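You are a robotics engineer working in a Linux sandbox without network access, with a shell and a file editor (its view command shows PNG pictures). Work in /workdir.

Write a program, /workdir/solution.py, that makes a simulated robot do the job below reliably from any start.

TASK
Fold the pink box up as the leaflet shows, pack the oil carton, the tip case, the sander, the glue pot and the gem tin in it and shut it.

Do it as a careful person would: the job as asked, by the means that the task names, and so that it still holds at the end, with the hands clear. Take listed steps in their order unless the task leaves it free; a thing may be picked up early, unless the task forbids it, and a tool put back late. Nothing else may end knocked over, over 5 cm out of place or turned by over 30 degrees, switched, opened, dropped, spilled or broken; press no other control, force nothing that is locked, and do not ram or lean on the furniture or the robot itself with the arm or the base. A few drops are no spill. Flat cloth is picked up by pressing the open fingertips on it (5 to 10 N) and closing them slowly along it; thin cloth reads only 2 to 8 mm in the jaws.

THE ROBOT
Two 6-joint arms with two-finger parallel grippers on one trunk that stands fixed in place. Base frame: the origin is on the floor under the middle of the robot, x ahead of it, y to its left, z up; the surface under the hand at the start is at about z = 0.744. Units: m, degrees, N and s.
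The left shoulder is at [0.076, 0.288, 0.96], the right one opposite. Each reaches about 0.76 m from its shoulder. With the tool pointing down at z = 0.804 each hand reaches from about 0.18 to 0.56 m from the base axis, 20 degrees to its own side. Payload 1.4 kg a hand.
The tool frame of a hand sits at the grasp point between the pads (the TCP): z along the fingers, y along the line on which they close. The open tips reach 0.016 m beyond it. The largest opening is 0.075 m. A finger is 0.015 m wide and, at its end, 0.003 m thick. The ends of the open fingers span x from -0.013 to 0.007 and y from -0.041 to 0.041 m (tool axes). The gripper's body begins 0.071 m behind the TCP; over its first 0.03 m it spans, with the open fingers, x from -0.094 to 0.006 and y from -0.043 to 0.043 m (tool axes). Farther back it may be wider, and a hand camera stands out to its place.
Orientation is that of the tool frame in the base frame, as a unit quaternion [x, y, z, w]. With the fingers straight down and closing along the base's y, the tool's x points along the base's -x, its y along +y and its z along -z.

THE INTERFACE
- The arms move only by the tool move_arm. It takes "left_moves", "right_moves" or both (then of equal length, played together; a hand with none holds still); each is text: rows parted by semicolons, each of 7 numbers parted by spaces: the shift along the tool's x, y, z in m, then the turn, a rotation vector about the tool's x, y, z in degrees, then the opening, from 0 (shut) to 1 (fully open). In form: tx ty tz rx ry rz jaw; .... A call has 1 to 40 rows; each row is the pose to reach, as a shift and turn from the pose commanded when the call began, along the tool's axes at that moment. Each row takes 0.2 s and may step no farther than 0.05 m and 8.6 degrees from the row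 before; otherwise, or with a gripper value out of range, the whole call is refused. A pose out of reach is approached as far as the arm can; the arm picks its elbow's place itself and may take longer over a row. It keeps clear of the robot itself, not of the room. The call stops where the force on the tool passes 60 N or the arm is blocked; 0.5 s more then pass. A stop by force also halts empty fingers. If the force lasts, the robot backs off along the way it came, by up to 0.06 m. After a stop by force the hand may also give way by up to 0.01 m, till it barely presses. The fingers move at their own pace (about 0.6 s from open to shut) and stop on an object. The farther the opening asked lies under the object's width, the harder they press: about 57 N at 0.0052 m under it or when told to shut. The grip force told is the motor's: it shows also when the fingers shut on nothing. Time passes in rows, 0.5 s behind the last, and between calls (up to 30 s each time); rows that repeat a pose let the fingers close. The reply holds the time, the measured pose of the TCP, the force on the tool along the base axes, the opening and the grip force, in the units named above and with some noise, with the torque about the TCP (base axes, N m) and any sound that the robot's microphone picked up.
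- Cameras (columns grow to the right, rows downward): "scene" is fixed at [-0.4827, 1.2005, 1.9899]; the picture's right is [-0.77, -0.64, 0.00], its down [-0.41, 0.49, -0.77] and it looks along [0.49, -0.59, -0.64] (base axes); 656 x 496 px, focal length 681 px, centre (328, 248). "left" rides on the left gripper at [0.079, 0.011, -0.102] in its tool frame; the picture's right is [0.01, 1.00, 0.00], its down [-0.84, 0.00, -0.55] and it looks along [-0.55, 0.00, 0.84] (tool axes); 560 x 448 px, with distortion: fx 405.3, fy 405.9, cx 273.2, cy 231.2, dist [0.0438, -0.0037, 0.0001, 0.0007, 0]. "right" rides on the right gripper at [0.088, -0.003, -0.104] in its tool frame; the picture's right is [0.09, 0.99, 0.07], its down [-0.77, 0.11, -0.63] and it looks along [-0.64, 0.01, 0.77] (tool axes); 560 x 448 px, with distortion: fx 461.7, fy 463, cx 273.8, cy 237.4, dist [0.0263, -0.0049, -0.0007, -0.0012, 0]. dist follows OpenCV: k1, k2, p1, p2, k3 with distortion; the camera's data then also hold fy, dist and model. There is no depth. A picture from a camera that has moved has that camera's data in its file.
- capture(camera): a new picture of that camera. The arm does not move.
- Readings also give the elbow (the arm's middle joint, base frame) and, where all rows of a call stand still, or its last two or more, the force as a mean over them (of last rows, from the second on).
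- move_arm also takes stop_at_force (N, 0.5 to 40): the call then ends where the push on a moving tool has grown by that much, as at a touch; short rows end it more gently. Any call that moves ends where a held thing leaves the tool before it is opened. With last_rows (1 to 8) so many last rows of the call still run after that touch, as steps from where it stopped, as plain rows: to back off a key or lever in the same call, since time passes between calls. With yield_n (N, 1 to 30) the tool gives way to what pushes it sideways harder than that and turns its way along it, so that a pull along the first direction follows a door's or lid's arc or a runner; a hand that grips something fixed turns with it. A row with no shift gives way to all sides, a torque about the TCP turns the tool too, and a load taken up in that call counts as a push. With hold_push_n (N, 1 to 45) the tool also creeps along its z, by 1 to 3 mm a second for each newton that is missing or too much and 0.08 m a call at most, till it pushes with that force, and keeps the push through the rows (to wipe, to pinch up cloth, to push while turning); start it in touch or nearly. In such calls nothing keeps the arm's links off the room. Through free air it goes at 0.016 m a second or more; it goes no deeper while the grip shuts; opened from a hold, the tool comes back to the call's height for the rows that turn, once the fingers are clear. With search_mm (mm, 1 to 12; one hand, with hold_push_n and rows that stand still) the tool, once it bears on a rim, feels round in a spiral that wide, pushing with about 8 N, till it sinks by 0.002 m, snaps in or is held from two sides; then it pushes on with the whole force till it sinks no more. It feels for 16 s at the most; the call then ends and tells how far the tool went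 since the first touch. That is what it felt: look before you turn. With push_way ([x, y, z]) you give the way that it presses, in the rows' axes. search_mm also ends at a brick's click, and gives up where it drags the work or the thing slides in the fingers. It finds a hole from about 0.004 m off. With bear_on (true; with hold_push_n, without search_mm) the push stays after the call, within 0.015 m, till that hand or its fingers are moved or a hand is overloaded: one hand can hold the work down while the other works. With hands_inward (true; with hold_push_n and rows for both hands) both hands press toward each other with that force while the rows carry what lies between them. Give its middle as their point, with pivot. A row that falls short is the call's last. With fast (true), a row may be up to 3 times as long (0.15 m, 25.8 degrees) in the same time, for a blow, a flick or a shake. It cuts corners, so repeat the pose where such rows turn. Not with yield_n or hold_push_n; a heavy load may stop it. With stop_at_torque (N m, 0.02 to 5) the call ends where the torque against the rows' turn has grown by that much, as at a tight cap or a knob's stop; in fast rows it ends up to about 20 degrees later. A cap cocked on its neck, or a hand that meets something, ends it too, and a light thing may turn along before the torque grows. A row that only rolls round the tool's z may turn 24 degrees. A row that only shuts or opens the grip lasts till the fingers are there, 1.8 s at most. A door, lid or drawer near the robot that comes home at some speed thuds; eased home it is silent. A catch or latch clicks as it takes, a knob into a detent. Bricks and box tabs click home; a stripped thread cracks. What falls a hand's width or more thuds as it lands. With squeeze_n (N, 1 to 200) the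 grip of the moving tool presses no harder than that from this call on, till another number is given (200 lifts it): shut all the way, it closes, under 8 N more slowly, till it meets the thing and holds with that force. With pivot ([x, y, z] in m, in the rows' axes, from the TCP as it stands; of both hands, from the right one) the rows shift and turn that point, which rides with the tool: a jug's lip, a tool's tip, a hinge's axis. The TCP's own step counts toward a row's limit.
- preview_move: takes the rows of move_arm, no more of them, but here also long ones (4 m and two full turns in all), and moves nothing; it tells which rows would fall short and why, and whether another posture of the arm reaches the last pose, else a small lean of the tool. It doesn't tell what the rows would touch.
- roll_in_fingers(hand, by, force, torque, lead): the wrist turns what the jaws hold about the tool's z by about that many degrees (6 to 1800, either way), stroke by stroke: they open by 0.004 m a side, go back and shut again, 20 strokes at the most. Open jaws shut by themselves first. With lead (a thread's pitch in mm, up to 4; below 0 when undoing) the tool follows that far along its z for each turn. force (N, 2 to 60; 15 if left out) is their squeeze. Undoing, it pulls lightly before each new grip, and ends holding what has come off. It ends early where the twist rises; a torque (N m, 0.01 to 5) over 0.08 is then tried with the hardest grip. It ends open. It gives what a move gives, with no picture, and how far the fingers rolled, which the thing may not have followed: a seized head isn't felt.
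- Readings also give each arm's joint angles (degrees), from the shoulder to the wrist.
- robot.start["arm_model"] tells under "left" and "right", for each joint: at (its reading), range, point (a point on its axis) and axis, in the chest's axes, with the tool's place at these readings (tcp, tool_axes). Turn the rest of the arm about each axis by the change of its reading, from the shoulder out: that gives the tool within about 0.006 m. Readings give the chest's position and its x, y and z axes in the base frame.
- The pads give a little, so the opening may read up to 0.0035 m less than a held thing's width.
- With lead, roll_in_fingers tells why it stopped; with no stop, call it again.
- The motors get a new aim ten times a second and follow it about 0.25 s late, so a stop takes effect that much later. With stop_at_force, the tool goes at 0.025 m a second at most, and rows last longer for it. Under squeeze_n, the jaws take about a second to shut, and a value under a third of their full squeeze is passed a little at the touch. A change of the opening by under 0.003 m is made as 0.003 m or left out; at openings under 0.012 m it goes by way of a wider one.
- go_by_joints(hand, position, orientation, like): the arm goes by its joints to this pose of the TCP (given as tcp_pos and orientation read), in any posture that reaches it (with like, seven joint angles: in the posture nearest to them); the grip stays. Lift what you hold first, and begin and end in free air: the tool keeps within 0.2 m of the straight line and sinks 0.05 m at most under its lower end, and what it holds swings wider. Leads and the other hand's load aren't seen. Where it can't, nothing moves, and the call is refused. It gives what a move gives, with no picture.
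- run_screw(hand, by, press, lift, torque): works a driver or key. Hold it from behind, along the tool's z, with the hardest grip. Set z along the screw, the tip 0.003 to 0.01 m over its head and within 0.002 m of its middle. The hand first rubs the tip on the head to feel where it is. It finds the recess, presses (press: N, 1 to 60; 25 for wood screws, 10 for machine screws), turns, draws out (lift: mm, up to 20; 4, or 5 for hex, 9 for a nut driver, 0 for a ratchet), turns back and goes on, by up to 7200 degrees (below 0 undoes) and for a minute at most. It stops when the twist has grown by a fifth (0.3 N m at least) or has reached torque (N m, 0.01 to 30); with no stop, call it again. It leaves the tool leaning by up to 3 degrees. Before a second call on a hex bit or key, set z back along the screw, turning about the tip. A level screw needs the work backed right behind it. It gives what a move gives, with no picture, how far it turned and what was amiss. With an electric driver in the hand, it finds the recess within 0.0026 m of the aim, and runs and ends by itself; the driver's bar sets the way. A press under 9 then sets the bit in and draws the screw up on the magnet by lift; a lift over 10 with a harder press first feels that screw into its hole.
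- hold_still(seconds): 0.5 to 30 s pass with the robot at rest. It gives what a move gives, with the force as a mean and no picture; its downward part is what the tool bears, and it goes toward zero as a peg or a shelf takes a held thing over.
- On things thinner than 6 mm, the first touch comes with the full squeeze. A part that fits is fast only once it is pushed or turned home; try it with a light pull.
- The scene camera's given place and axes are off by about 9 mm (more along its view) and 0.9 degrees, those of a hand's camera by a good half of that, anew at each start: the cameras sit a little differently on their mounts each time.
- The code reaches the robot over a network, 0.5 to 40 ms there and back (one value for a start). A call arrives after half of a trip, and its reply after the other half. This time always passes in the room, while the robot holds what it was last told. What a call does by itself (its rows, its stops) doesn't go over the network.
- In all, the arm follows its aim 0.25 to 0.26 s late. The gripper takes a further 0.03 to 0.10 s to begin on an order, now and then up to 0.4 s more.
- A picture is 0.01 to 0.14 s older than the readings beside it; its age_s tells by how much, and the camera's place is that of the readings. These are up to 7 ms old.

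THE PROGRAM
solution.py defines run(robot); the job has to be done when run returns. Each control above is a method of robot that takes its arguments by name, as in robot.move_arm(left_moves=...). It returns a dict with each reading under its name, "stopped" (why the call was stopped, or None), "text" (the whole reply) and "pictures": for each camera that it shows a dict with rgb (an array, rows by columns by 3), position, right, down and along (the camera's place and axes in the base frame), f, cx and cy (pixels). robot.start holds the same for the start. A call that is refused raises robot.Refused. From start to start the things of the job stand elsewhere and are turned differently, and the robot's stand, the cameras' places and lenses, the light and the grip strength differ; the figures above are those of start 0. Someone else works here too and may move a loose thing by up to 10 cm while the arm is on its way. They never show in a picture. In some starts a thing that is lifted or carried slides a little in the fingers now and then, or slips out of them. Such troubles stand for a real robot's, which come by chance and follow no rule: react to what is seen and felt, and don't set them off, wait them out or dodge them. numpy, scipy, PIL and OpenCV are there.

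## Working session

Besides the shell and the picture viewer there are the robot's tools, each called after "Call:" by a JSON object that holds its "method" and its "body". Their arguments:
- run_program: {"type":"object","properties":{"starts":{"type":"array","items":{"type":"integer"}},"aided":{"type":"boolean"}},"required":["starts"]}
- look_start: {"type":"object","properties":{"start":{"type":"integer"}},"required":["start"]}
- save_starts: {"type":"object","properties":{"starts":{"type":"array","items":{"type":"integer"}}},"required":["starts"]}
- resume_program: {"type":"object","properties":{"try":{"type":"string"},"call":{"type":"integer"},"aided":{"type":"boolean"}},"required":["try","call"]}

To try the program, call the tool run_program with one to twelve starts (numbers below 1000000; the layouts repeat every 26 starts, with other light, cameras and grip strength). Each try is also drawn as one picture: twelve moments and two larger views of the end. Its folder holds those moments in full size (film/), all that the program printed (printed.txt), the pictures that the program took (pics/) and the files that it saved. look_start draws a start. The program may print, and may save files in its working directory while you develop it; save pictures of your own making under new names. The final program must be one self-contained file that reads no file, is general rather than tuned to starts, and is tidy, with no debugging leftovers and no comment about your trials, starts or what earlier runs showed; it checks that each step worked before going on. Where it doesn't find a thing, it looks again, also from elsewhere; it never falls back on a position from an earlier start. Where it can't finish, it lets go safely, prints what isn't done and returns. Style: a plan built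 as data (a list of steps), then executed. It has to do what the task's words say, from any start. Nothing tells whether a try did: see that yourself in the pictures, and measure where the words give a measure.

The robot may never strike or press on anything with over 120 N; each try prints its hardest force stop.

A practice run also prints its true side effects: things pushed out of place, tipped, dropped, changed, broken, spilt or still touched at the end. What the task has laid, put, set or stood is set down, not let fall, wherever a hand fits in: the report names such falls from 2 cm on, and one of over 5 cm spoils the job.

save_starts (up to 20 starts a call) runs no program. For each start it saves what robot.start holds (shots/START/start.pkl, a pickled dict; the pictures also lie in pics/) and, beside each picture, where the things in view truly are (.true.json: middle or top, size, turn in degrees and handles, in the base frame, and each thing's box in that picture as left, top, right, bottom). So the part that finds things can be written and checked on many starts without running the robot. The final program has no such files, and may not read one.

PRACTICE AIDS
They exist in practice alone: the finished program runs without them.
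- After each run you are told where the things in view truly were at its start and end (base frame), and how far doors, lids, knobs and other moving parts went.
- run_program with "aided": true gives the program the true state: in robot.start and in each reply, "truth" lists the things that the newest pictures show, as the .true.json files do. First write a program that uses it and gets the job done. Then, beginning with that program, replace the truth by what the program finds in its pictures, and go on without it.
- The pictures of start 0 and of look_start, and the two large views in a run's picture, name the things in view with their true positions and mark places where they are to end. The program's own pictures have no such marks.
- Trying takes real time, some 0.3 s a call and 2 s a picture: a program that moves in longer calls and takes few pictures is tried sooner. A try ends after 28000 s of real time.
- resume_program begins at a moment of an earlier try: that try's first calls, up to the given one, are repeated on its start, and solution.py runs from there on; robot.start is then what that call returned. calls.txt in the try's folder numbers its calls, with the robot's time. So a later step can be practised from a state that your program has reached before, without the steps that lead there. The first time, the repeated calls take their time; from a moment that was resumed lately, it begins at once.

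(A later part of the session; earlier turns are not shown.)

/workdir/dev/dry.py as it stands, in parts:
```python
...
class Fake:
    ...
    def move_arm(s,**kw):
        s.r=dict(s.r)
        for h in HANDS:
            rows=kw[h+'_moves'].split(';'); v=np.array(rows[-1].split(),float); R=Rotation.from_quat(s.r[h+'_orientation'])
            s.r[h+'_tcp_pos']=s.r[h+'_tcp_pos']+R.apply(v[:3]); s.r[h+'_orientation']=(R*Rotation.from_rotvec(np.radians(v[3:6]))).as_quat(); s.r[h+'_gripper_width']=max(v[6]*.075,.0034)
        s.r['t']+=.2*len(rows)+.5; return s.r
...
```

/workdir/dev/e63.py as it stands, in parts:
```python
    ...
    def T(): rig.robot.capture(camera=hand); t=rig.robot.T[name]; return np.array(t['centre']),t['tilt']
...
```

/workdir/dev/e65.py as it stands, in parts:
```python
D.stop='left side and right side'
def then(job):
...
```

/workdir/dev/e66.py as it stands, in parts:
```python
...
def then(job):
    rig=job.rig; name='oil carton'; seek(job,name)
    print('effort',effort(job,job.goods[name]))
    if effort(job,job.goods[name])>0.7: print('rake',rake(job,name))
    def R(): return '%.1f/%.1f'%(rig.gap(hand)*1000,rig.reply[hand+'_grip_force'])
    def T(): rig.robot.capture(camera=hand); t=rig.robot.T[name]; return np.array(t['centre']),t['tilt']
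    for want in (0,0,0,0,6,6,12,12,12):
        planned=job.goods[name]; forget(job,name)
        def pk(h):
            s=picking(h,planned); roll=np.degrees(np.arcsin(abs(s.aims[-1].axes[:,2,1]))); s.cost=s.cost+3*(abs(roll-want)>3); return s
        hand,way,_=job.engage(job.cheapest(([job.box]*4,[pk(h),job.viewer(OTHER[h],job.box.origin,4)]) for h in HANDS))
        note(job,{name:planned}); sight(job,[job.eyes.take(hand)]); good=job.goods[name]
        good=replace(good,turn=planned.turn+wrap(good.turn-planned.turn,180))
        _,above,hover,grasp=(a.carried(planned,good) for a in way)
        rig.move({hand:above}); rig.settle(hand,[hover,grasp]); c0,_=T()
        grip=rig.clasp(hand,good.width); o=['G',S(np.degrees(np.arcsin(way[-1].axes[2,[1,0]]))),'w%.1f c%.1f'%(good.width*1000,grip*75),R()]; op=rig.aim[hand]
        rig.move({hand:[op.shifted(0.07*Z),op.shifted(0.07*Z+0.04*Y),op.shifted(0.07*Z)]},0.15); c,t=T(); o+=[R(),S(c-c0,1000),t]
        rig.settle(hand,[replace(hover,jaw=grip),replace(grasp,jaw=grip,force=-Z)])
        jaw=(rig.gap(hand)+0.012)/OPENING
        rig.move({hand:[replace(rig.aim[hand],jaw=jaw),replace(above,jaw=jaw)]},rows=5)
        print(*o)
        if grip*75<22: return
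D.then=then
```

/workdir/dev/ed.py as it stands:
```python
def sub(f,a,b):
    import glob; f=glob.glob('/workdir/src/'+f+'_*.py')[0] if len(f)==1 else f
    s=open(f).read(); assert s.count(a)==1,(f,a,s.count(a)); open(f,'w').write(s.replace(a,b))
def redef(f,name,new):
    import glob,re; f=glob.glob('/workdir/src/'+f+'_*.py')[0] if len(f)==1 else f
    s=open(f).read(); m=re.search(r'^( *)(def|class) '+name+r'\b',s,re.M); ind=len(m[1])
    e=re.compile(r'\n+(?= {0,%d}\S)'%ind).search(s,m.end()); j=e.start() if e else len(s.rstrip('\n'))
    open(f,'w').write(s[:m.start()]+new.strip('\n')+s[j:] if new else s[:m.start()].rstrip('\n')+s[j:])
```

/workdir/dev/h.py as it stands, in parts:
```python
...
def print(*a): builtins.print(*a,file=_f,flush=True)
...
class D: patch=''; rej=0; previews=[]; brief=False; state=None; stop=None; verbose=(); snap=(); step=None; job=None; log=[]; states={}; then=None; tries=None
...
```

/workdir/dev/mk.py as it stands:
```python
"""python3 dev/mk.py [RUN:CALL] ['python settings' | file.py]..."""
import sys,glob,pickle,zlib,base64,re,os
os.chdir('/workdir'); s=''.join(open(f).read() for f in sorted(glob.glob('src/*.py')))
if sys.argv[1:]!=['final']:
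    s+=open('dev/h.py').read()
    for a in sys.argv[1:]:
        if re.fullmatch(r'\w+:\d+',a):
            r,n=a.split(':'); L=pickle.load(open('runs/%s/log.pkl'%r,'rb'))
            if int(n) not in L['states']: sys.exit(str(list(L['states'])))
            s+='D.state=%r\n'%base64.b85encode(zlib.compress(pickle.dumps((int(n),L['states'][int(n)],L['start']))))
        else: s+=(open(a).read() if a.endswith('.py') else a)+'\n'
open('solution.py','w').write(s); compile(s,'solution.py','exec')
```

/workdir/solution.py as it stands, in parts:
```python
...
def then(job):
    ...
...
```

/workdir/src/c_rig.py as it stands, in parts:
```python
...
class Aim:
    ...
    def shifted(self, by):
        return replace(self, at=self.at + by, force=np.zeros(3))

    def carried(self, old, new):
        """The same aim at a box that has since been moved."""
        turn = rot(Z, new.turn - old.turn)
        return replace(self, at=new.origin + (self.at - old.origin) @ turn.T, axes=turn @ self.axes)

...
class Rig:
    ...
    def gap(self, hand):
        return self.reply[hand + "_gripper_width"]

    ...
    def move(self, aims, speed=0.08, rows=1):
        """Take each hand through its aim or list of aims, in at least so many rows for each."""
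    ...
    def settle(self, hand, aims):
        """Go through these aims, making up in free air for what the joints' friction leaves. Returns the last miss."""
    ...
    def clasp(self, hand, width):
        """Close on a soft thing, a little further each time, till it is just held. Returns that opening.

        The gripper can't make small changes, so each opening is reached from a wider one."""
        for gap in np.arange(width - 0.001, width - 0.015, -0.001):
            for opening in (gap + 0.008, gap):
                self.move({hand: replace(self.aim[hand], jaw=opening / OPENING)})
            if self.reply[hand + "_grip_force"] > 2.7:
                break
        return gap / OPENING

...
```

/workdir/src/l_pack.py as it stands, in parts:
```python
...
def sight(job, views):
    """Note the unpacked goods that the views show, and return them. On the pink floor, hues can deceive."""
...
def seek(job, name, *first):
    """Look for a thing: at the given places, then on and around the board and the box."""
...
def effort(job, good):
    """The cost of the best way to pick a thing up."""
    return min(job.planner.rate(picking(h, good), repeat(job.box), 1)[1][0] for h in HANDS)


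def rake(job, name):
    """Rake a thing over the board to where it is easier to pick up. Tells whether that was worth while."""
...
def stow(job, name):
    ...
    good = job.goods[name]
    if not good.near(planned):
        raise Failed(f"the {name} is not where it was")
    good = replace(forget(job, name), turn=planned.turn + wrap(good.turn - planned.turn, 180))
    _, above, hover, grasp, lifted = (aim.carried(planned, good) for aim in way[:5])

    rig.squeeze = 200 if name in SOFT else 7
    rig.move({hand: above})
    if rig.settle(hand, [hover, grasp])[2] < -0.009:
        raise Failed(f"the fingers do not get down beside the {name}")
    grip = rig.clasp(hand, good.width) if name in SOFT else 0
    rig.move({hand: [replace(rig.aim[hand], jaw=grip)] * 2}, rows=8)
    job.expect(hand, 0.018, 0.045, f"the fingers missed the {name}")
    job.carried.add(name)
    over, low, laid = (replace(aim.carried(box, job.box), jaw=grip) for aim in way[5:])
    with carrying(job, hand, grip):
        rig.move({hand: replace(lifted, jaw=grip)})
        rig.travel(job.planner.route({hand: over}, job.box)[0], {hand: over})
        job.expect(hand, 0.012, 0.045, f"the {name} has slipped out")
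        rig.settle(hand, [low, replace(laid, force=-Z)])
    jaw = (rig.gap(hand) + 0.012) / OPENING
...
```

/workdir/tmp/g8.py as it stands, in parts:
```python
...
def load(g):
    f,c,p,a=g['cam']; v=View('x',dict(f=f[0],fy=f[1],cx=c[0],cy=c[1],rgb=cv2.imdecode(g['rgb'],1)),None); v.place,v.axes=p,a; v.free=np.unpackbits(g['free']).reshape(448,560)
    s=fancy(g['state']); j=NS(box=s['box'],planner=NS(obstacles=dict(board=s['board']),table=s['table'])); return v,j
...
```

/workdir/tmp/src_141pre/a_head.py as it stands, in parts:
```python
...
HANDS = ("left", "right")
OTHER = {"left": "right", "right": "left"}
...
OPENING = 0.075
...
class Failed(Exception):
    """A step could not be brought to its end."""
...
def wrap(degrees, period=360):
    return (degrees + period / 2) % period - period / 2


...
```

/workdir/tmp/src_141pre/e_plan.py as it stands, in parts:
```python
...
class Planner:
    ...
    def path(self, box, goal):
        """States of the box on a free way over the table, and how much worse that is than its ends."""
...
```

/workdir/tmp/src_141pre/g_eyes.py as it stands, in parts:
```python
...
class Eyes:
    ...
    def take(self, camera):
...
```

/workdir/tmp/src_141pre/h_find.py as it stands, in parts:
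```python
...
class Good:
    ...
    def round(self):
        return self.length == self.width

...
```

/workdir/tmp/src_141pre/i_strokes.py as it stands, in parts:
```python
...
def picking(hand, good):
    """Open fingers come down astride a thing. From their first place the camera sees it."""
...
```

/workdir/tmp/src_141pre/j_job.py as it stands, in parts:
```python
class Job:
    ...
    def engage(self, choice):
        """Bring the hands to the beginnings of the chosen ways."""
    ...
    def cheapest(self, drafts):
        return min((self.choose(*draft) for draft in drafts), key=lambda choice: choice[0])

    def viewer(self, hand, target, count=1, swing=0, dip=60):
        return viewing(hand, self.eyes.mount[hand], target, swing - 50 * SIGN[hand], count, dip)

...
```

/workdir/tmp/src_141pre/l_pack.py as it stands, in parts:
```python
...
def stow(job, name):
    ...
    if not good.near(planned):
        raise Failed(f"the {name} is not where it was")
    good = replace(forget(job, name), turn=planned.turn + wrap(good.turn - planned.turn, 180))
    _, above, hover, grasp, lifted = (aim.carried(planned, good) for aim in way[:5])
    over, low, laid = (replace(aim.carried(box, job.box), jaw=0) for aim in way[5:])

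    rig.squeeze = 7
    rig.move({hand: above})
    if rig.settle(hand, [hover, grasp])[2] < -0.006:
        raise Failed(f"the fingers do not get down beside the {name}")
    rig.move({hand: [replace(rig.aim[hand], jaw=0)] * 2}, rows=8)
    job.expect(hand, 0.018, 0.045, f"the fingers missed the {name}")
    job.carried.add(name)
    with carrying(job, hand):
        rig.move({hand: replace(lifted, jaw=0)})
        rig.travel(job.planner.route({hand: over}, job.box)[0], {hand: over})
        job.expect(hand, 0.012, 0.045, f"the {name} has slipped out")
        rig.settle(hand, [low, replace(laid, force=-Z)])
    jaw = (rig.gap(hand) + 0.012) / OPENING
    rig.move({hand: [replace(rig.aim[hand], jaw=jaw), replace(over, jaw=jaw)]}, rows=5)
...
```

Call:
{"method": "run_program", "body": {"starts": [68,44,59], "aided": true}}

```text
start 68: the program ran to its end; ended at 150 s after 169 calls; force stops 0; side effects: kit oil broken; picture: runs/144_start68/film.png
truly, at the start (base frame, m): pink box middle [0.443, 0.248, 0.735], turned -100.0 degrees; oil carton middle [0.475, 0.006, 0.753], turned 3.0 degrees; pink box inside top [0.445, 0.248, 0.737], turned -100.0 degrees; tip case middle [0.451, -0.056, 0.75], turned 158.0 degrees; sander middle [0.409, -0.113, 0.752], turned -175.0 degrees; glue pot middle [0.366, -0.218, 0.751], turned -100.0 degrees; gem tin middle [0.434, -0.16, 0.752], turned 41.0 degrees; pink box front wall middle [0.344, 0.265, 0.735], turned to -0.0 degrees (shut 90.0, open 0.0); pink box wall top middle [0.317, 0.27, 0.735], turned to -0.0 degrees (shut 90.0, open 0.0); pink box right front ear middle [0.321, 0.147, 0.735], turned to -0.0 degrees (shut 90.0, open 0.0); pink box inner wall middle [0.29, 0.275, 0.735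], turned to -0.0 degrees (shut 90.0, open 0.0); pink box right side middle [0.422, 0.129, 0.735], turned to 0.0 degrees (shut 90.0, open 0.0); kit goods board middle [0.435, -0.109, 0.738], turned -17.0 degrees; pink box left front ear middle [0.363, 0.384, 0.735], turned to -0.0 degrees (shut 90.0, open 0.0); pink box left side middle [0.464, 0.367, 0.735], turned to 0.0 degrees (shut 90.0, open 0.0); pink box back wall middle [0.542, 0.23, 0.735], turned to -0.0 degrees (shut 90.0, open 0.0)
truly, at the end (base frame, m): pink box middle [0.443, 0.248, 0.735], turned -100.0 degrees; oil carton middle [0.47, 0.003, 0.753], turned 4.0 degrees; pink box inside top [0.445, 0.248, 0.737], turned -100.0 degrees; tip case middle [0.452, -0.053, 0.75], turned 158.0 degrees; kit goods board middle [0.436, -0.103, 0.738], turned -17.0 degrees; pink box right back ear middle [0.521, 0.112, 0.735], turned to 0.0 degrees (shut 90.0, open 0.0); pink box right side middle [0.422, 0.129, 0.735], turned to 0.0 degrees (shut 90.0, open 0.0); pink box left front ear middle [0.363, 0.384, 0.735], turned to -0.0 degrees (shut 90.0, open 0.0); pink box front wall middle [0.344, 0.265, 0.735], turned to -0.0 degrees (shut 90.0, open 0.0); pink box wall top middle [0.317, 0.27, 0.735], turned to -0.0 degrees (shut 90.0, open 0.0); pink box right lid wing middle [0.62, 0.105, 0.735], turned to 0.0 degrees (shut 90.0, open 0.0); pink box inner wall middle [0.29, 0.275, 0.735], turned to -0.0 degrees (shut 90.0, open 0.0); pink box left side middle [0.464, 0.367, 0.735], turned to 0.0 degrees (shut 90.0, open 0.0); pink box right front ear middle [0.321, 0.147, 0.735], turned to -0.0 degrees (shut 90.0, open 0.0); pink box back wall middle [0.542, 0.23, 0.735], turned to -0.0 degrees (shut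 90.0, open 0.0); pink box lid middle [0.636, 0.214, 0.735], turned to -0.0 degrees (shut 90.0, open 0.0)
truly, parts that move: pink box front wall turns from 90 (shut) to 0 (open) degrees: -0 at the start, -0 to -0 on the way, -0 at the end; pink box wall top turns from 90 (shut) to 0 (open) degrees: -0 at the start, -0 to -0 on the way, -0 at the end; pink box right front ear turns from 90 (shut) to 0 (open) degrees: -0 at the start, -0 to -0 on the way, -0 at the end; pink box inner wall turns from 90 (shut) to 0 (open) degrees: -0 at the start, -0 to -0 on the way, -0 at the end; pink box right side turns from 90 (shut) to 0 (open) degrees: 0 at the start, 0 to 0 on the way, 0 at the end; pink box left front ear turns from 90 (shut) to 0 (open) degrees: -0 at the start, -0 to -0 on the way, -0 at the end; pink box left side turns from 90 (shut) to 0 (open) degrees: 0 at the start, 0 to 0 on the way, 0 at the end; pink box back wall turns from 90 (shut) to 0 (open) degrees: -0 at the start, -0 to -0 on the way, -0 at the end

start 44: the program ran to its end; ended at 123 s after 167 calls; force stops 0; side effects: kit oil broken; picture: runs/144_start44/film.png
truly, at the start (base frame, m): pink box middle [0.424, 0.254, 0.744], turned -100.0 degrees; oil carton middle [0.626, -0.046, 0.761], turned 86.0 degrees; pink box inside top [0.426, 0.253, 0.746], turned -100.0 degrees; tip case middle [0.578, -0.074, 0.76], turned -89.0 degrees; sander middle [0.507, -0.103, 0.761], turned -74.0 degrees; glue pot middle [0.402, -0.1, 0.761], turned -8.0 degrees; gem tin middle [0.463, -0.101, 0.761], turned -28.0 degrees; pink box right front ear middle [0.303, 0.152, 0.744], turned to -0.0 degrees (shut 90.0, open 0.0); pink box right side middle [0.404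, 0.135, 0.744], turned to 0.0 degrees (shut 90.0, open 0.0); pink box front wall middle [0.325, 0.271, 0.744], turned to -0.0 degrees (shut 90.0, open 0.0); pink box wall top middle [0.298, 0.275, 0.744], turned to -0.0 degrees (shut 90.0, open 0.0); pink box inner wall middle [0.271, 0.28, 0.744], turned to -0.0 degrees (shut 90.0, open 0.0); kit goods board middle [0.515, -0.09, 0.748], turned -81.0 degrees; pink box right back ear middle [0.502, 0.118, 0.744], turned to 0.0 degrees (shut 90.0, open 0.0); pink box back wall middle [0.523, 0.237, 0.744], turned to -0.0 degrees (shut 90.0, open 0.0); pink box left front ear middle [0.344, 0.39, 0.744], turned to -0.0 degrees (shut 90.0, open 0.0)
truly, at the end (base frame, m): pink box middle [0.424, 0.254, 0.744], turned -100.0 degrees; oil carton middle [0.614, -0.112, 0.761], turned 88.0 degrees; pink box inside top [0.426, 0.253, 0.746], turned -100.0 degrees; tip case middle [0.551, -0.088, 0.76], turned -90.0 degrees; sander middle [0.506, -0.102, 0.761], turned -74.0 degrees; gem tin middle [0.463, -0.101, 0.761], turned -28.0 degrees; kit goods board middle [0.514, -0.09, 0.748], turned -81.0 degrees; pink t-shirt middle [0.794, -0.192, 0.786], its own corners (two of the hem, then the upper outer ends) [[0.7, -0.203, 0.746], [0.803, -0.173, 0.744], [0.717, -0.323, 0.755], [0.723, -0.134, 0.744]], the middle of its top edge [0.905, -0.22, 0.747], 12% lying open; pink box front wall middle [0.325, 0.271, 0.744], turned to -0.0 degrees (shut 90.0, open 0.0); pink box wall top middle [0.298, 0.275, 0.744], turned to -0.0 degrees (shut 90.0, open 0.0); pink box left front ear middle [0.344, 0.39, 0.744], turned to -0.0 degrees (shut 90.0, open 0.0); pink box inner wall middle [0.271, 0.28, 0.744], turned to -0.0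 degrees (shut 90.0, open 0.0); pink box left side middle [0.445, 0.373, 0.744], turned to 0.0 degrees (shut 90.0, open 0.0); pink box right lid wing middle [0.602, 0.111, 0.744], turned to 0.0 degrees (shut 90.0, open 0.0); pink box right front ear middle [0.303, 0.152, 0.744], turned to -0.0 degrees (shut 90.0, open 0.0); pink box right side middle [0.404, 0.135, 0.744], turned to 0.0 degrees (shut 90.0, open 0.0)
truly, parts that move: pink box right front ear turns from 90 (shut) to 0 (open) degrees: -0 at the start, -0 to -0 on the way, -0 at the end; pink box right side turns from 90 (shut) to 0 (open) degrees: 0 at the start, 0 to 0 on the way, 0 at the end; pink box front wall turns from 90 (shut) to 0 (open) degrees: -0 at the start, -0 to -0 on the way, -0 at the end; pink box wall top turns from 90 (shut) to 0 (open) degrees: -0 at the start, -0 to -0 on the way, -0 at the end; pink box inner wall turns from 90 (shut) to 0 (open) degrees: -0 at the start, -0 to -0 on the way, -0 at the end; pink box right back ear turns from 90 (shut) to 0 (open) degrees: 0 at the start, 0 to 0 on the way, 0 at the end; pink box back wall turns from 90 (shut) to 0 (open) degrees: -0 at the start, -0 to -0 on the way, -0 at the end; pink box left front ear turns from 90 (shut) to 0 (open) degrees: -0 at the start, -0 to -0 on the way, -0 at the end

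start 59: the program ran to its end; ended at 159 s after 180 calls; force stops 0; side effects: kit oil broken; picture: runs/144_start59/film.png
truly, at the start (base frame, m): pink box middle [0.393, 0.118, 0.743], turned -94.0 degrees; oil carton middle [0.419, -0.286, 0.761], turned 7.0 degrees; pink box inside top [0.395, 0.118, 0.745], turned -94.0 degrees; tip case middle [0.385, -0.242, 0.76], turned 12.0 degrees; sander middle [0.383, -0.169, 0.76], turned -157.0 degrees; glue pot middle [0.345, -0.136, 0.76], turned 142.0 degrees; gem tin middle [0.349, -0.086, 0.76], turned -23.0 degrees; kit goods board middle [0.37, -0.194, 0.746], turned -163.0 degrees; pink box right front ear middle [0.282, 0.005, 0.743], turned to -0.0 degrees (shut 90.0, open 0.0); pink box wall top middle [0.265, 0.127, 0.743], turned to -0.0 degrees (shut 90.0, open 0.0); pink box front wall middle [0.293, 0.125, 0.743], turned to -0.0 degrees (shut 90.0, open 0.0); pink box inner wall middle [0.238, 0.129, 0.743], turned to -0.0 degrees (shut 90.0, open 0.0); pink box right side middle [0.384, -0.002, 0.743], turned to 0.0 degrees (shut 90.0, open 0.0); pink box right back ear middle [0.484, -0.01, 0.743], turned to 0.0 degrees (shut 90.0, open 0.0); pink box left front ear middle [0.3, 0.246, 0.743], turned to -0.0 degrees (shut 90.0, open 0.0); pink box back wall middle [0.494, 0.11, 0.743], turned to -0.0 degrees (shut 90.0, open 0.0)
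truly, at the end (base frame, m): pink box middle [0.393, 0.118, 0.743], turned -94.0 degrees; oil carton middle [0.419, -0.292, 0.761], turned 7.0 degrees; pink box inside top [0.395, 0.118, 0.745], turned -94.0 degrees; tip case middle [0.384, -0.24, 0.76], turned 12.0 degrees; sander middle [0.383, -0.167, 0.76], turned -157.0 degrees; glue pot middle [0.345, -0.134, 0.76], turned 142.0 degrees; gem tin middle [0.348, -0.084, 0.76], turned -23.0 degrees; kit goods board middle [0.37, -0.191, 0.746], turned -163.0 degrees; pink box left front ear middle [0.3, 0.246, 0.743], turned to -0.0 degrees (shut 90.0, open 0.0); pink box left side middle [0.402, 0.238, 0.743], turned to 0.0 degrees (shut 90.0, open 0.0); pink box front wall middle [0.293, 0.125, 0.743], turned to -0.0 degrees (shut 90.0, open 0.0); pink box wall top middle [0.265, 0.127, 0.743], turned to -0.0 degrees (shut 90.0, open 0.0); pink box inner wall middle [0.238, 0.129, 0.743], turned to -0.0 degrees (shut 90.0, open 0.0); pink box left back ear middle [0.502, 0.231, 0.743], turned to 0.0 degrees (shut 90.0, open 0.0); pink box back wall middle [0.494, 0.11, 0.743], turned to -0.0 degrees (shut 90.0, open 0.0); pink t-shirt middle [0.692, -0.299, 0.785], its own corners (two of the hem, then the upper outer ends) [[0.598, -0.3, 0.745], [0.703, -0.282, 0.743], [0.602, -0.422, 0.754], [0.628, -0.235, 0.743]], the middle of its top edge [0.799, -0.339, 0.746], 12% lying open
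truly, parts that move: pink box right front ear turns from 90 (shut) to 0 (open) degrees: -0 at the start, -0 to -0 on the way, -0 at the end; pink box wall top turns from 90 (shut) to 0 (open) degrees: -0 at the start, -0 to -0 on the way, -0 at the end; pink box front wall turns from 90 (shut) to 0 (open) degrees: -0 at the start, -0 to -0 on the way, -0 at the end; pink box inner wall turns from 90 (shut) to 0 (open) degrees: -0 at the start, -0 to -0 on the way, -0 at the end; pink box right side turns from 90 (shut) to 0 (open) degrees: 0 at the start, 0 to 0 on the way, 0 at the end; pink box right back ear turns from 90 (shut) to 0 (open) degrees: 0 at the start, 0 to 0 on the way, 0 at the end; pink box left front ear turns from 90 (shut) to 0 (open) degrees: -0 at the start, -0 to -0 on the way, -0 at the end; pink box back wall turns from 90 (shut) to 0 (open) degrees: -0 at the start, -0 to -0 on the way, -0 at the end
```

```bash
cd /workdir && for r in runs/144_*; do echo "-- $r"; sed -n '/== end/,$p' $r/log.txt | grep -v -E "sight|settle|== "| cut -c1-160 | head -24; done
```

```text
-- runs/144_start44
effort 1.7135983837111208
rake True
  !! 115 stopped in row 1 (right hand): the held thing left the tool; the commanded pose is now the measured one
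G 6,20 w30.0 c28.0 28.0/6.3 28.0/6.5 -7,-1,69 0
  !! 134 heard: crack stopped in row 1 (right hand): the held thing left the tool; the commanded pose is now the measured one
  !! 149 stopped in row 1 (right hand): the held thing left the tool; the commanded pose is now the measured one
  !! 160 stopped in row 1 (right hand): the held thing left the tool; the commanded pose is now the measured one
G 6,20 w28.9 c15.9 14.0/46.0 14.0/45.4 -7,0,68 2
-- runs/144_start59
effort 0.3043983576233053
G 0,10 w29.5 c27.5 26.6/7.5 26.6/7.8 1,-3,70 0
G 0,10 w28.9 c25.9 25.3/9.0 25.3/8.4 1,-5,71 1
G 0,10 w27.4 c25.4 25.8/2.8 25.8/3.0 -1,3,70 0
G 0,0 w27.1 c25.1 25.6/4.3 25.6/3.8 -1,-2,71 1
  !! 139 stopped in row 1 (right hand): the held thing left the tool; the commanded pose is now the measured one
G -6,0 w27.3 c25.3 24.6/9.7 24.6/9.3 -1,2,70 6
  !! 161 heard: crack stopped in row 1 (right hand): the held thing left the tool; the commanded pose is now the measured one
  !! 174 stopped in row 1 (right hand): the held thing left the tool; the commanded pose is now the measured one
G -6,0 w26.9 c17.9 17.8/13.7 17.8/13.2 -1,1,71 6
-- runs/144_start68
effort 0.0455115622739603
G 0,-20 w30.5 c28.5 29.2/6.8 29.2/6.5 1,4,68 0
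G 0,-20 w30.9 c28.9 29.6/3.3 29.6/3.0 -1,1,69 0
G 0,-20 w30.8 c27.8 29.0/8.1 29.0/8.2 0,3,69 0
  !! 139 heard: crack stopped in row 1 (right hand): the held thing left the tool; the commanded pose is now the measured one
  !! 152 stopped in row 1 (right hand): the held thing left the tool; the commanded pose is now the measured one
  !! 161 stopped in row 1 (right hand): the held thing left the tool; the commanded pose is now the measured one
G 0,-10 w31.6 c17.6 17.6/0.2 17.6/0.0 0,-3,0 0
```

```bash
cd /workdir && cat > dev/e67.py <<'E'
D.stop='left side and right side'
def then(job):
    rig=job.rig; name='oil carton'; seek(job,name); planned=job.goods[name]
    hand,way,_=job.engage(job.cheapest(([job.box]*4,[picking(h,planned),job.viewer(OTHER[h],job.box.origin,4)]) for h in HANDS))
    sight(job,[job.eyes.take(hand)]); good=job.goods[name]; print('width',good.width,rig.robot.T[name]['size'],hand)
    good=replace(good,turn=planned.turn+wrap(good.turn-planned.turn,180))
    _,above,hover,grasp=(a.carried(planned,good) for a in way)
    rig.move({hand:above}); rig.settle(hand,[hover,grasp.shifted(0.002*Z)]); r=rig.robot.r; T=[0]
    def J(rows,sq=200):
        p=r.move_arm(**{hand+'_moves':'; '.join('0 0 %f 0 0 0 %f'%(z,x/75) for z,x in rows)},squeeze_n=sq); dt=p['t']-T[0]; T[0]=p['t']
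        return '%.1f/%.0f/%.1f%s'%(p[hand+'_gripper_width']*1000,p[hand+'_grip_force'],dt,'S' if p['stopped'] else '')
    for mode,sq in (('row',200),('mov',200),('row',5),('row',9)):
        for g in (31,30.5,30,29.5,29,28):
            o=[]
            for k in range(7):
                J([(0,g+5+1.3*k)],sq)
                o.append(J([(0,g)] if mode=='row' else [(-0.0006,g),(0,g),(-0.0006,g),(0,g)],sq))
            print(mode,sq,g,*o)
D.then=then
E
python3 dev/mk.py dev/e67.py
```

```text
(no output)
```

Call:
{"method": "run_program", "body": {"starts": [72], "aided": true}}

```text
start 72: the program ran to its end; ended at 434 s after 410 calls; force stops 0; side effects: kit oil is still touched; picture: runs/145_start72/film.png
truly, at the start (base frame, m): pink box middle [0.435, 0.09, 0.737], turned -7.0 degrees; oil carton middle [0.505, -0.335, 0.754], turned 31.0 degrees; pink box inside top [0.435, 0.092, 0.739], turned -7.0 degrees; tip case middle [0.46, -0.302, 0.753], turned -134.0 degrees; sander middle [0.438, -0.253, 0.755], turned -125.0 degrees; glue pot middle [0.372, -0.139, 0.754], turned 21.0 degrees; gem tin middle [0.363, -0.2, 0.754], turned 162.0 degrees; pink box left front ear middle [0.303, 0.003, 0.737], turned to -0.0 degrees (shut 90.0, open 0.0); pink box left side middle [0.315, 0.105, 0.737], turned to 0.0 degrees (shut 90.0, open 0.0); pink box front wall middle [0.423, -0.01, 0.737], turned to -0.0 degrees (shut 90.0, open 0.0); pink box wall top middle [0.42, -0.037, 0.737], turned to -0.0 degrees (shut 90.0, open 0.0); pink box left back ear middle [0.327, 0.204, 0.737], turned to 0.0 degrees (shut 90.0, open 0.0); pink box inner wall middle [0.417, -0.064, 0.737], turned to -0.0 degrees (shut 90.0, open 0.0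); pink box back wall middle [0.447, 0.19, 0.737], turned to -0.0 degrees (shut 90.0, open 0.0); pink box left lid wing middle [0.349, 0.301, 0.737], turned to 0.0 degrees (shut 90.0, open 0.0); pink box right front ear middle [0.543, -0.026, 0.737], turned to -0.0 degrees (shut 90.0, open 0.0)
truly, at the end (base frame, m): pink box middle [0.435, 0.09, 0.737], turned -7.0 degrees; oil carton middle [0.508, -0.332, 0.754], turned 30.0 degrees; pink box inside top [0.435, 0.092, 0.739], turned -7.0 degrees; tip case middle [0.46, -0.301, 0.753], turned -134.0 degrees; sander middle [0.439, -0.254, 0.755], turned -125.0 degrees; glue pot middle [0.372, -0.139, 0.754], turned 21.0 degrees; kit goods board middle [0.431, -0.258, 0.741], turned -146.0 degrees; pink box left back ear middle [0.327, 0.204, 0.737], turned to 0.0 degrees (shut 90.0, open 0.0); pink box back wall middle [0.447, 0.19, 0.737], turned to -0.0 degrees (shut 90.0, open 0.0); pink t-shirt middle [0.707, -0.336, 0.779], its own corners (two of the hem, then the upper outer ends) [[0.613, -0.339, 0.739], [0.718, -0.318, 0.737], [0.621, -0.461, 0.748], [0.642, -0.273, 0.737]], the middle of its top edge [0.816, -0.373, 0.74], 12% lying open; pink box left lid wing middle [0.349, 0.301, 0.737], turned to 0.0 degrees (shut 90.0, open 0.0); pink box left side middle [0.315, 0.105, 0.737], turned to 0.0 degrees (shut 90.0, open 0.0); pink box lid middle [0.458, 0.285, 0.737], turned to 0.0 degrees (shut 90.0, open 0.0); pink box right back ear middle [0.567, 0.176, 0.737], turned to 0.0 degrees (shut 90.0, open 0.0); pink box lid flap middle [0.469, 0.376, 0.737], turned to 0.0 degrees (shut 90.0, open 0.0); pink box left front ear middle [0.303, 0.003, 0.737], turned to -0.0 degrees (shut 90.0, open 0.0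)
truly, parts that move: pink box left front ear turns from 90 (shut) to 0 (open) degrees: -0 at the start, -0 to -0 on the way, -0 at the end; pink box left side turns from 90 (shut) to 0 (open) degrees: 0 at the start, 0 to 0 on the way, 0 at the end; pink box front wall turns from 90 (shut) to 0 (open) degrees: -0 at the start, -0 to -0 on the way, -0 at the end; pink box wall top turns from 90 (shut) to 0 (open) degrees: -0 at the start, -0 to -0 on the way, -0 at the end; pink box left back ear turns from 90 (shut) to 0 (open) degrees: 0 at the start, 0 to 0 on the way, 0 at the end; pink box inner wall turns from 90 (shut) to 0 (open) degrees: -0 at the start, -0 to -0 on the way, -0 at the end; pink box back wall turns from 90 (shut) to 0 (open) degrees: -0 at the start, -0 to -0 on the way, -0 at the end; pink box left lid wing turns from 90 (shut) to 0 (open) degrees: 0 at the start, 0 to 0 on the way, 0 at the end
```

```bash
cd /workdir && for r in runs/145_*; do echo "-- $r"; sed -n '/== end/,$p' $r/log.txt | grep -v -E "sight|settle|== "| cut -c1-160 | head -30; done
```

```text
-- runs/145_start72
width 0.03257676 [0.073, 0.031, 0.018] right
row 200 31 31.3/0/0.9 31.3/0/0.9 31.3/0/5.6 31.3/0/5.6 31.3/0/5.5 31.3/0/0.9 31.3/0/1.0
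row 200 30.5 31.1/4/0.9 29.8/51/1.1S 29.8/51/1.3S 30.0/52/0.7 30.0/52/0.8 29.8/51/1.1S 29.8/50/1.0S
row 200 30 30.9/6/0.7 30.9/6/1.0 30.9/6/0.9 30.9/5/0.9 30.9/6/0.9 30.9/5/1.0 30.9/6/0.9
row 200 29.5 30.7/12/1.4 30.7/12/1.5 30.7/12/1.3 30.7/12/1.4 30.7/12/1.5 30.7/12/1.5 30.7/11/1.5
row 200 29 30.7/11/0.9 30.7/11/1.0 30.7/11/1.0 30.7/11/0.9 30.7/11/0.7 30.7/11/1.0 30.7/12/1.0
row 200 28 30.4/22/0.9 30.4/21/0.9 30.2/23/0.9 30.4/20/1.0 30.4/20/1.2 30.4/20/1.0 30.4/21/0.9
mov 200 31 31.5/0/1.3 31.5/0/1.4 31.5/0/1.6 31.5/0/1.5 31.5/0/1.3 31.5/0/1.6 31.5/0/1.6
mov 200 30.5 31.1/4/1.5 29.8/51/1.0S 29.8/50/1.0S 29.6/50/1.5S 29.8/50/1.0S 29.8/51/1.0S 29.8/50/1.0S
mov 200 30 30.9/7/1.3 30.9/6/1.3 30.9/5/1.4 30.9/5/1.6 30.9/6/1.6 30.9/6/1.5 30.9/6/1.5
mov 200 29.5 30.7/12/1.3 30.7/12/1.6 30.7/12/1.6 30.7/12/1.5 30.7/12/1.8 30.7/12/1.5 30.7/12/1.6
mov 200 29 30.7/11/1.4 30.7/12/1.5 30.7/11/1.3 30.7/12/1.6 30.7/12/1.6 30.7/11/1.5 30.7/12/1.5
mov 200 28 30.4/22/1.3 30.4/21/1.5 30.4/20/1.5 30.4/20/1.5 30.4/21/1.6 30.4/21/1.6 30.4/21/1.5
row 5 31 31.1/3/0.7 31.3/1/0.9 32.1/0/1.2 31.5/0/0.9 30.9/7/1.3 31.1/1/1.1 32.1/0/1.4
row 5 30.5 29.8/51/1.7S 30.4/53/1.0 30.9/10/0.9 30.9/6/1.1 31.9/0/1.2 31.9/0/1.4 30.4/52/1.3
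row 5 30 30.9/7/1.3 30.9/6/0.9 30.7/10/0.9 30.9/6/0.9 30.7/21/1.2 30.9/7/1.3 30.7/14/1.1
row 5 29.5 30.4/21/0.8 30.9/7/1.1 30.9/7/1.9 31.1/5/1.0 30.7/22/1.1 30.9/7/1.3 30.7/10/1.5
row 5 29 30.9/7/1.0 30.9/6/0.9 30.9/6/0.9 30.7/10/1.1 30.4/21/1.2 30.7/22/1.2 30.9/7/1.1
row 5 28 30.9/6/0.9 30.9/6/0.9 30.7/10/0.9 30.4/21/1.0 30.9/8/1.3 30.9/7/1.8 30.7/10/1.1
row 9 31 31.5/0/0.9 31.5/0/1.0 32.5/0/0.9 31.1/3/1.1 32.1/0/1.3 32.1/0/1.4 32.1/0/1.3
row 9 30.5 32.1/0/0.9 31.5/0/0.9 32.5/0/1.0 30.7/14/1.0 30.4/53/1.1 32.1/0/1.3 30.2/52/1.3
row 9 30 31.7/0/1.0 30.9/6/0.9 30.7/19/0.9 30.9/6/0.9 30.7/15/1.0 30.9/6/1.2 30.7/22/1.3
row 9 29.5 30.7/13/1.3 30.7/12/0.9 30.7/22/0.9 30.9/8/0.9 30.7/11/2.0 30.9/10/1.1 30.7/12/2.2
row 9 29 30.7/11/0.9 30.9/7/0.9 30.7/12/1.6 30.7/11/1.9 30.9/7/1.2 30.7/10/1.1 30.9/6/1.3
row 9 28 30.9/6/0.7 30.7/11/1.7 30.7/11/1.0 30.7/22/1.0 30.9/7/1.1 30.7/11/2.0 30.7/12/1.1
```

```bash
cd /workdir; sed -n 153,199p src/h_find.py; cat > tmp/q1.py <<'E'
import glob,pickle,re
for r in sorted(glob.glob('runs/1[123][0-9]_*')):
    if int(r[5:8])>136: continue
    try: t=open(r+'/log.txt').read(); L=pickle.load(open(r+'/log.pkl','rb'))
    except Exception: continue
    if '== oil carton' not in t: continue
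    seg=t.split('== oil carton')[1].split('== ')[0]; g=re.findall(r'gap ([\d.]+)',seg)
    size=next((x['size'] for e in L['log'] for x in e['truth'] or [] if x['name']=='oil carton'),None)
    est=[e['state']['j']['goods'].get('oil carton') for e in L['log']]; est=[(round(e[2]['length']*1000,1),round(float(e[2]['width'])*1000,1)) for e in est if e]
    print(r[5:],size,g[-2:],'crack'*('crack' in seg),[ '%.1f,%.1f'%e for e in dict.fromkeys(est)][:3])
E
python3 tmp/q1.py | tr -d "'[]" | cut -c1-110
```

```text
def find_cuboid(view, name, floor):
    """A coloured thing's footprint is where its outline, taken at its top and at its foot, overlaps."""
    length, width, hue = CUBOIDS[name]
    logs = view.logs + 5 * np.maximum(view.logs - np.log(255), 0)  # a clipped colour is brighter than it reads
    shade, found = hue(*logs.transpose(2, 0, 1)) * view.free, []
    for hull in patches(shade, np.geomspace(0.04, 0.6, 24)):
        height = floor(view.on_level(hull.mean(0), TABLE + GOOD))
        area, common = cv2.intersectConvexConvex(*(np.float32(view.on_level(hull, z)[:, :2] * 1000)
                                                   for z in (height + GOOD, height)))
        if area < 500:
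            continue
        a, b, c, _ = cv2.boxPoints(cv2.minAreaRect(common)) / 1000
        short, long = sorted((b - a, c - b), key=np.linalg.norm)
        good = Good(np.r_[(a + c) / 2, height], heading(long), np.linalg.norm(long), np.linalg.norm(short))
        if abs(good.length - length) < 0.013 and abs(good.width - width) < 0.01:
            drawn = cv2.fillConvexPoly(np.zeros_like(view.free), cv2.convexHull(np.int32(view.pixels(good.corners).round())), 1)
            rim, around = drawn > cv2.erode(drawn, np.ones((5, 5))), cv2.dilate(drawn, np.ones((7, 7))) > drawn
            ranks = np.array([10, 15, 20, 30, 45, 60, 80])
            contrast = np.mean(np.percentile(shade[rim], ranks) - np.percentile(shade[around], 100 - ranks))
            if contrast > 0.085 and view.free[around].mean() > 0.8:
                found.append((contrast, good))
    return [(name, good) for _, good in sorted(found, key=lambda pair: pair[0])]


def find_tins(view, floor):
    """The things with a round white label: the glue pot is black around it, the gem tin golden."""
    ring, found = rot(Z, np.arange(0, 360, 10))[:, :, 0], []
    for hull in patches(view.logs.min(2) * view.free, np.arange(4.5, 5.5, 0.08)):
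        height = floor(view.on_level(hull.mean(0), TABLE + GOOD))
        label = np.float32(view.on_level(hull, height + GOOD)[:, :2] * 1000)
        middle, radius = cv2.minEnclosingCircle(label)
        roundness, at = cv2.contourArea(label) / (np.pi * radius ** 2), np.r_[np.divide(middle, 1000), height]
        if roundness > 0.87 and 11 < radius < 18:
            rings = view.pixels(at + GOOD * Z + ring * (radius + np.array([-4, 0, 1, 2, 3]))[:, None, None] / 1000)
            green, blue = (view.sample(view.logs[..., k], rings, 1) for k in (1, 2))
            green, blue = green[1:] - np.median(green[0]), blue[1:] - np.median(blue[0])
            golden, dark = np.percentile((green - blue)[:3].max(0), 60), -np.median(green.min(0))
            if golden + dark > 0.4:
                found.append((roundness, "gem tin" if golden > 0.14 * dark else "glue pot", Good(at, 0, 0.035, 0.035)))
    found.sort(key=lambda entry: entry[0])
    return [(name, good) for k, (_, name, good) in enumerate(found)
            if all(np.linalg.norm(good.origin - better.origin) > 0.02 for *_, better in found[k + 1:])]


def find_goods(view, floor):
    """Names and sightings of things, the best last; floor gives the height on which a thing lies at a place."""
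    return sum((find_cuboid(view, name, floor) for name in CUBOIDS), find_tins(view, floor))
118_start27 0.065, 0.028, 0.018 27.4, 27.4  67.4,30.0, 64.3,26.3
118_start36 0.072, 0.031, 0.017 30.9, 30.9  69.8,28.5, 69.7,28.5, 71.1,30.8
118_start39 0.071, 0.031, 0.017 30.0, 30.0  68.6,28.0
118_start40 0.071, 0.031, 0.019 30.0, 30.0  71.4,29.8
118_start44 0.07, 0.03, 0.018 28.3, 28.3 crack 68.4,28.8, 68.5,28.8, 69.0,29.9
118_start47 0.068, 0.029, 0.017 29.4, 29.0  67.5,27.5, 68.1,28.0, 69.3,31.1
118_start51 0.065, 0.028, 0.018 27.4, 27.4  65.3,28.3
123_start32 0.075, 0.032, 0.018 31.6, 31.6  74.9,29.6
123_start33 0.067, 0.029, 0.019 28.1, 28.1  68.4,29.9
123_start34 0.072, 0.031, 0.019 29.3, 29.3  70.0,28.7, 69.4,28.6
123_start35 0.066, 0.028, 0.019 27.5, 27.5  66.2,28.3, 66.0,28.4, 66.7,28.4
123_start45 0.069, 0.03, 0.019 28.8, 28.8  68.4,27.8, 68.2,27.8
123_start50 0.069, 0.03, 0.019 29.3, 29.3  68.6,26.0, 68.7,26.7, 69.6,29.6
135_start26 0.074, 0.032, 0.017 31.3, 31.3  75.4,32.0, 73.5,31.4, 74.3,31.0
135_start29 0.07, 0.03, 0.018 30.7, 30.7  69.8,30.8, 69.9,31.0, 69.5,27.8
135_start31 0.065, 0.028, 0.018 27.5, 27.5  64.6,28.9, 62.7,27.9, 66.9,30.4
135_start37 0.066, 0.028, 0.017 28.1, 28.1  66.0,27.8, 66.7,29.1, 65.7,25.3
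135_start41 0.072, 0.031, 0.017 31.1, 31.1  72.4,30.8, 69.6,29.4
135_start54 0.07, 0.03, 0.017 29.1, 29.1  70.7,31.2
135_start56 0.074, 0.032, 0.018 31.3, 31.3  73.3,30.4
135_start64 0.071, 0.03, 0.017 30.8, 30.2  71.1,28.4
135_start69 0.065, 0.028, 0.019 27.4, 27.4  64.2,25.3, 64.1,25.3, 64.9,27.7
136_start52 0.074, 0.032, 0.017 30.7, 30.7  74.2,30.7
136_start59 0.067, 0.029, 0.019 27.2, 27.2  57.3,27.2, 57.2,27.6
136_start61 0.066, 0.028, 0.019 27.7, 27.7  66.2,27.5, 66.8,28.2, 64.5,29.7
136_start65 0.071, 0.031, 0.017 29.7, 30.1  71.5,29.2
136_start68 0.07, 0.03, 0.019 25.2, 25.2 crack 70.7,29.8, 67.4,24.6, 70.8,30.0
136_start71 0.069, 0.03, 0.019 29.3, 29.3  70.0,29.1, 70.5,28.5
136_start72 0.073, 0.031, 0.018 30.9, 30.9  72.8,31.5
136_start74 0.068, 0.029, 0.019 29.1, 29.1  67.8,29.1, 69.6,29.7, 76.0,31.2
136_start75 0.068, 0.029, 0.017 28.1, 28.1  67.8,27.5, 67.9,27.6
136_start76 0.069, 0.03, 0.019 29.2, 29.2  67.9,25.4, 68.0,25.4, 67.2,21.3
```

```bash
cd /workdir && cp tmp/src_141pre/* src/ && python3 - <<'E'
import sys; sys.path.insert(0,'dev')
from ed import *
sub('l','''< -0.006:
        raise Failed(f"the fingers do not get down beside the {name}")
    rig.move({hand: [replace(rig.aim[hand], jaw=0)] * 2}, rows=8)
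''','''< -0.009:
        raise Failed(f"the fingers do not get down beside the {name}")
    for gap in (good.width - 0.005, 0):  # told to shut at once, the fingers could overshoot and crush it
        rig.move({hand: [replace(rig.aim[hand], jaw=gap / OPENING)] * 6})
''')
s=open('dev/e66.py').read()
s=s.replace("(0,0,0,0,6,6,12,12,12)","(0,0,0,0,0)").replace("grip=rig.clasp(hand,good.width); o=[","grip=0; rig.squeeze=7; rig.move({hand:[replace(rig.aim[hand],jaw=(good.width-0.005)/OPENING)]*6}); a=R(); rig.move({hand:[replace(rig.aim[hand],jaw=0)]*6}); o=[a,").replace("if grip*75<22: return","if jaw*75<34: return").replace("    if effort(job,job.goods[name])>0.7: print('rake',rake(job,name))\n","")
open('dev/e66.py','w').write(s)
E
python3 dev/mk.py dev/e66.py
```

```text
(no output)
```

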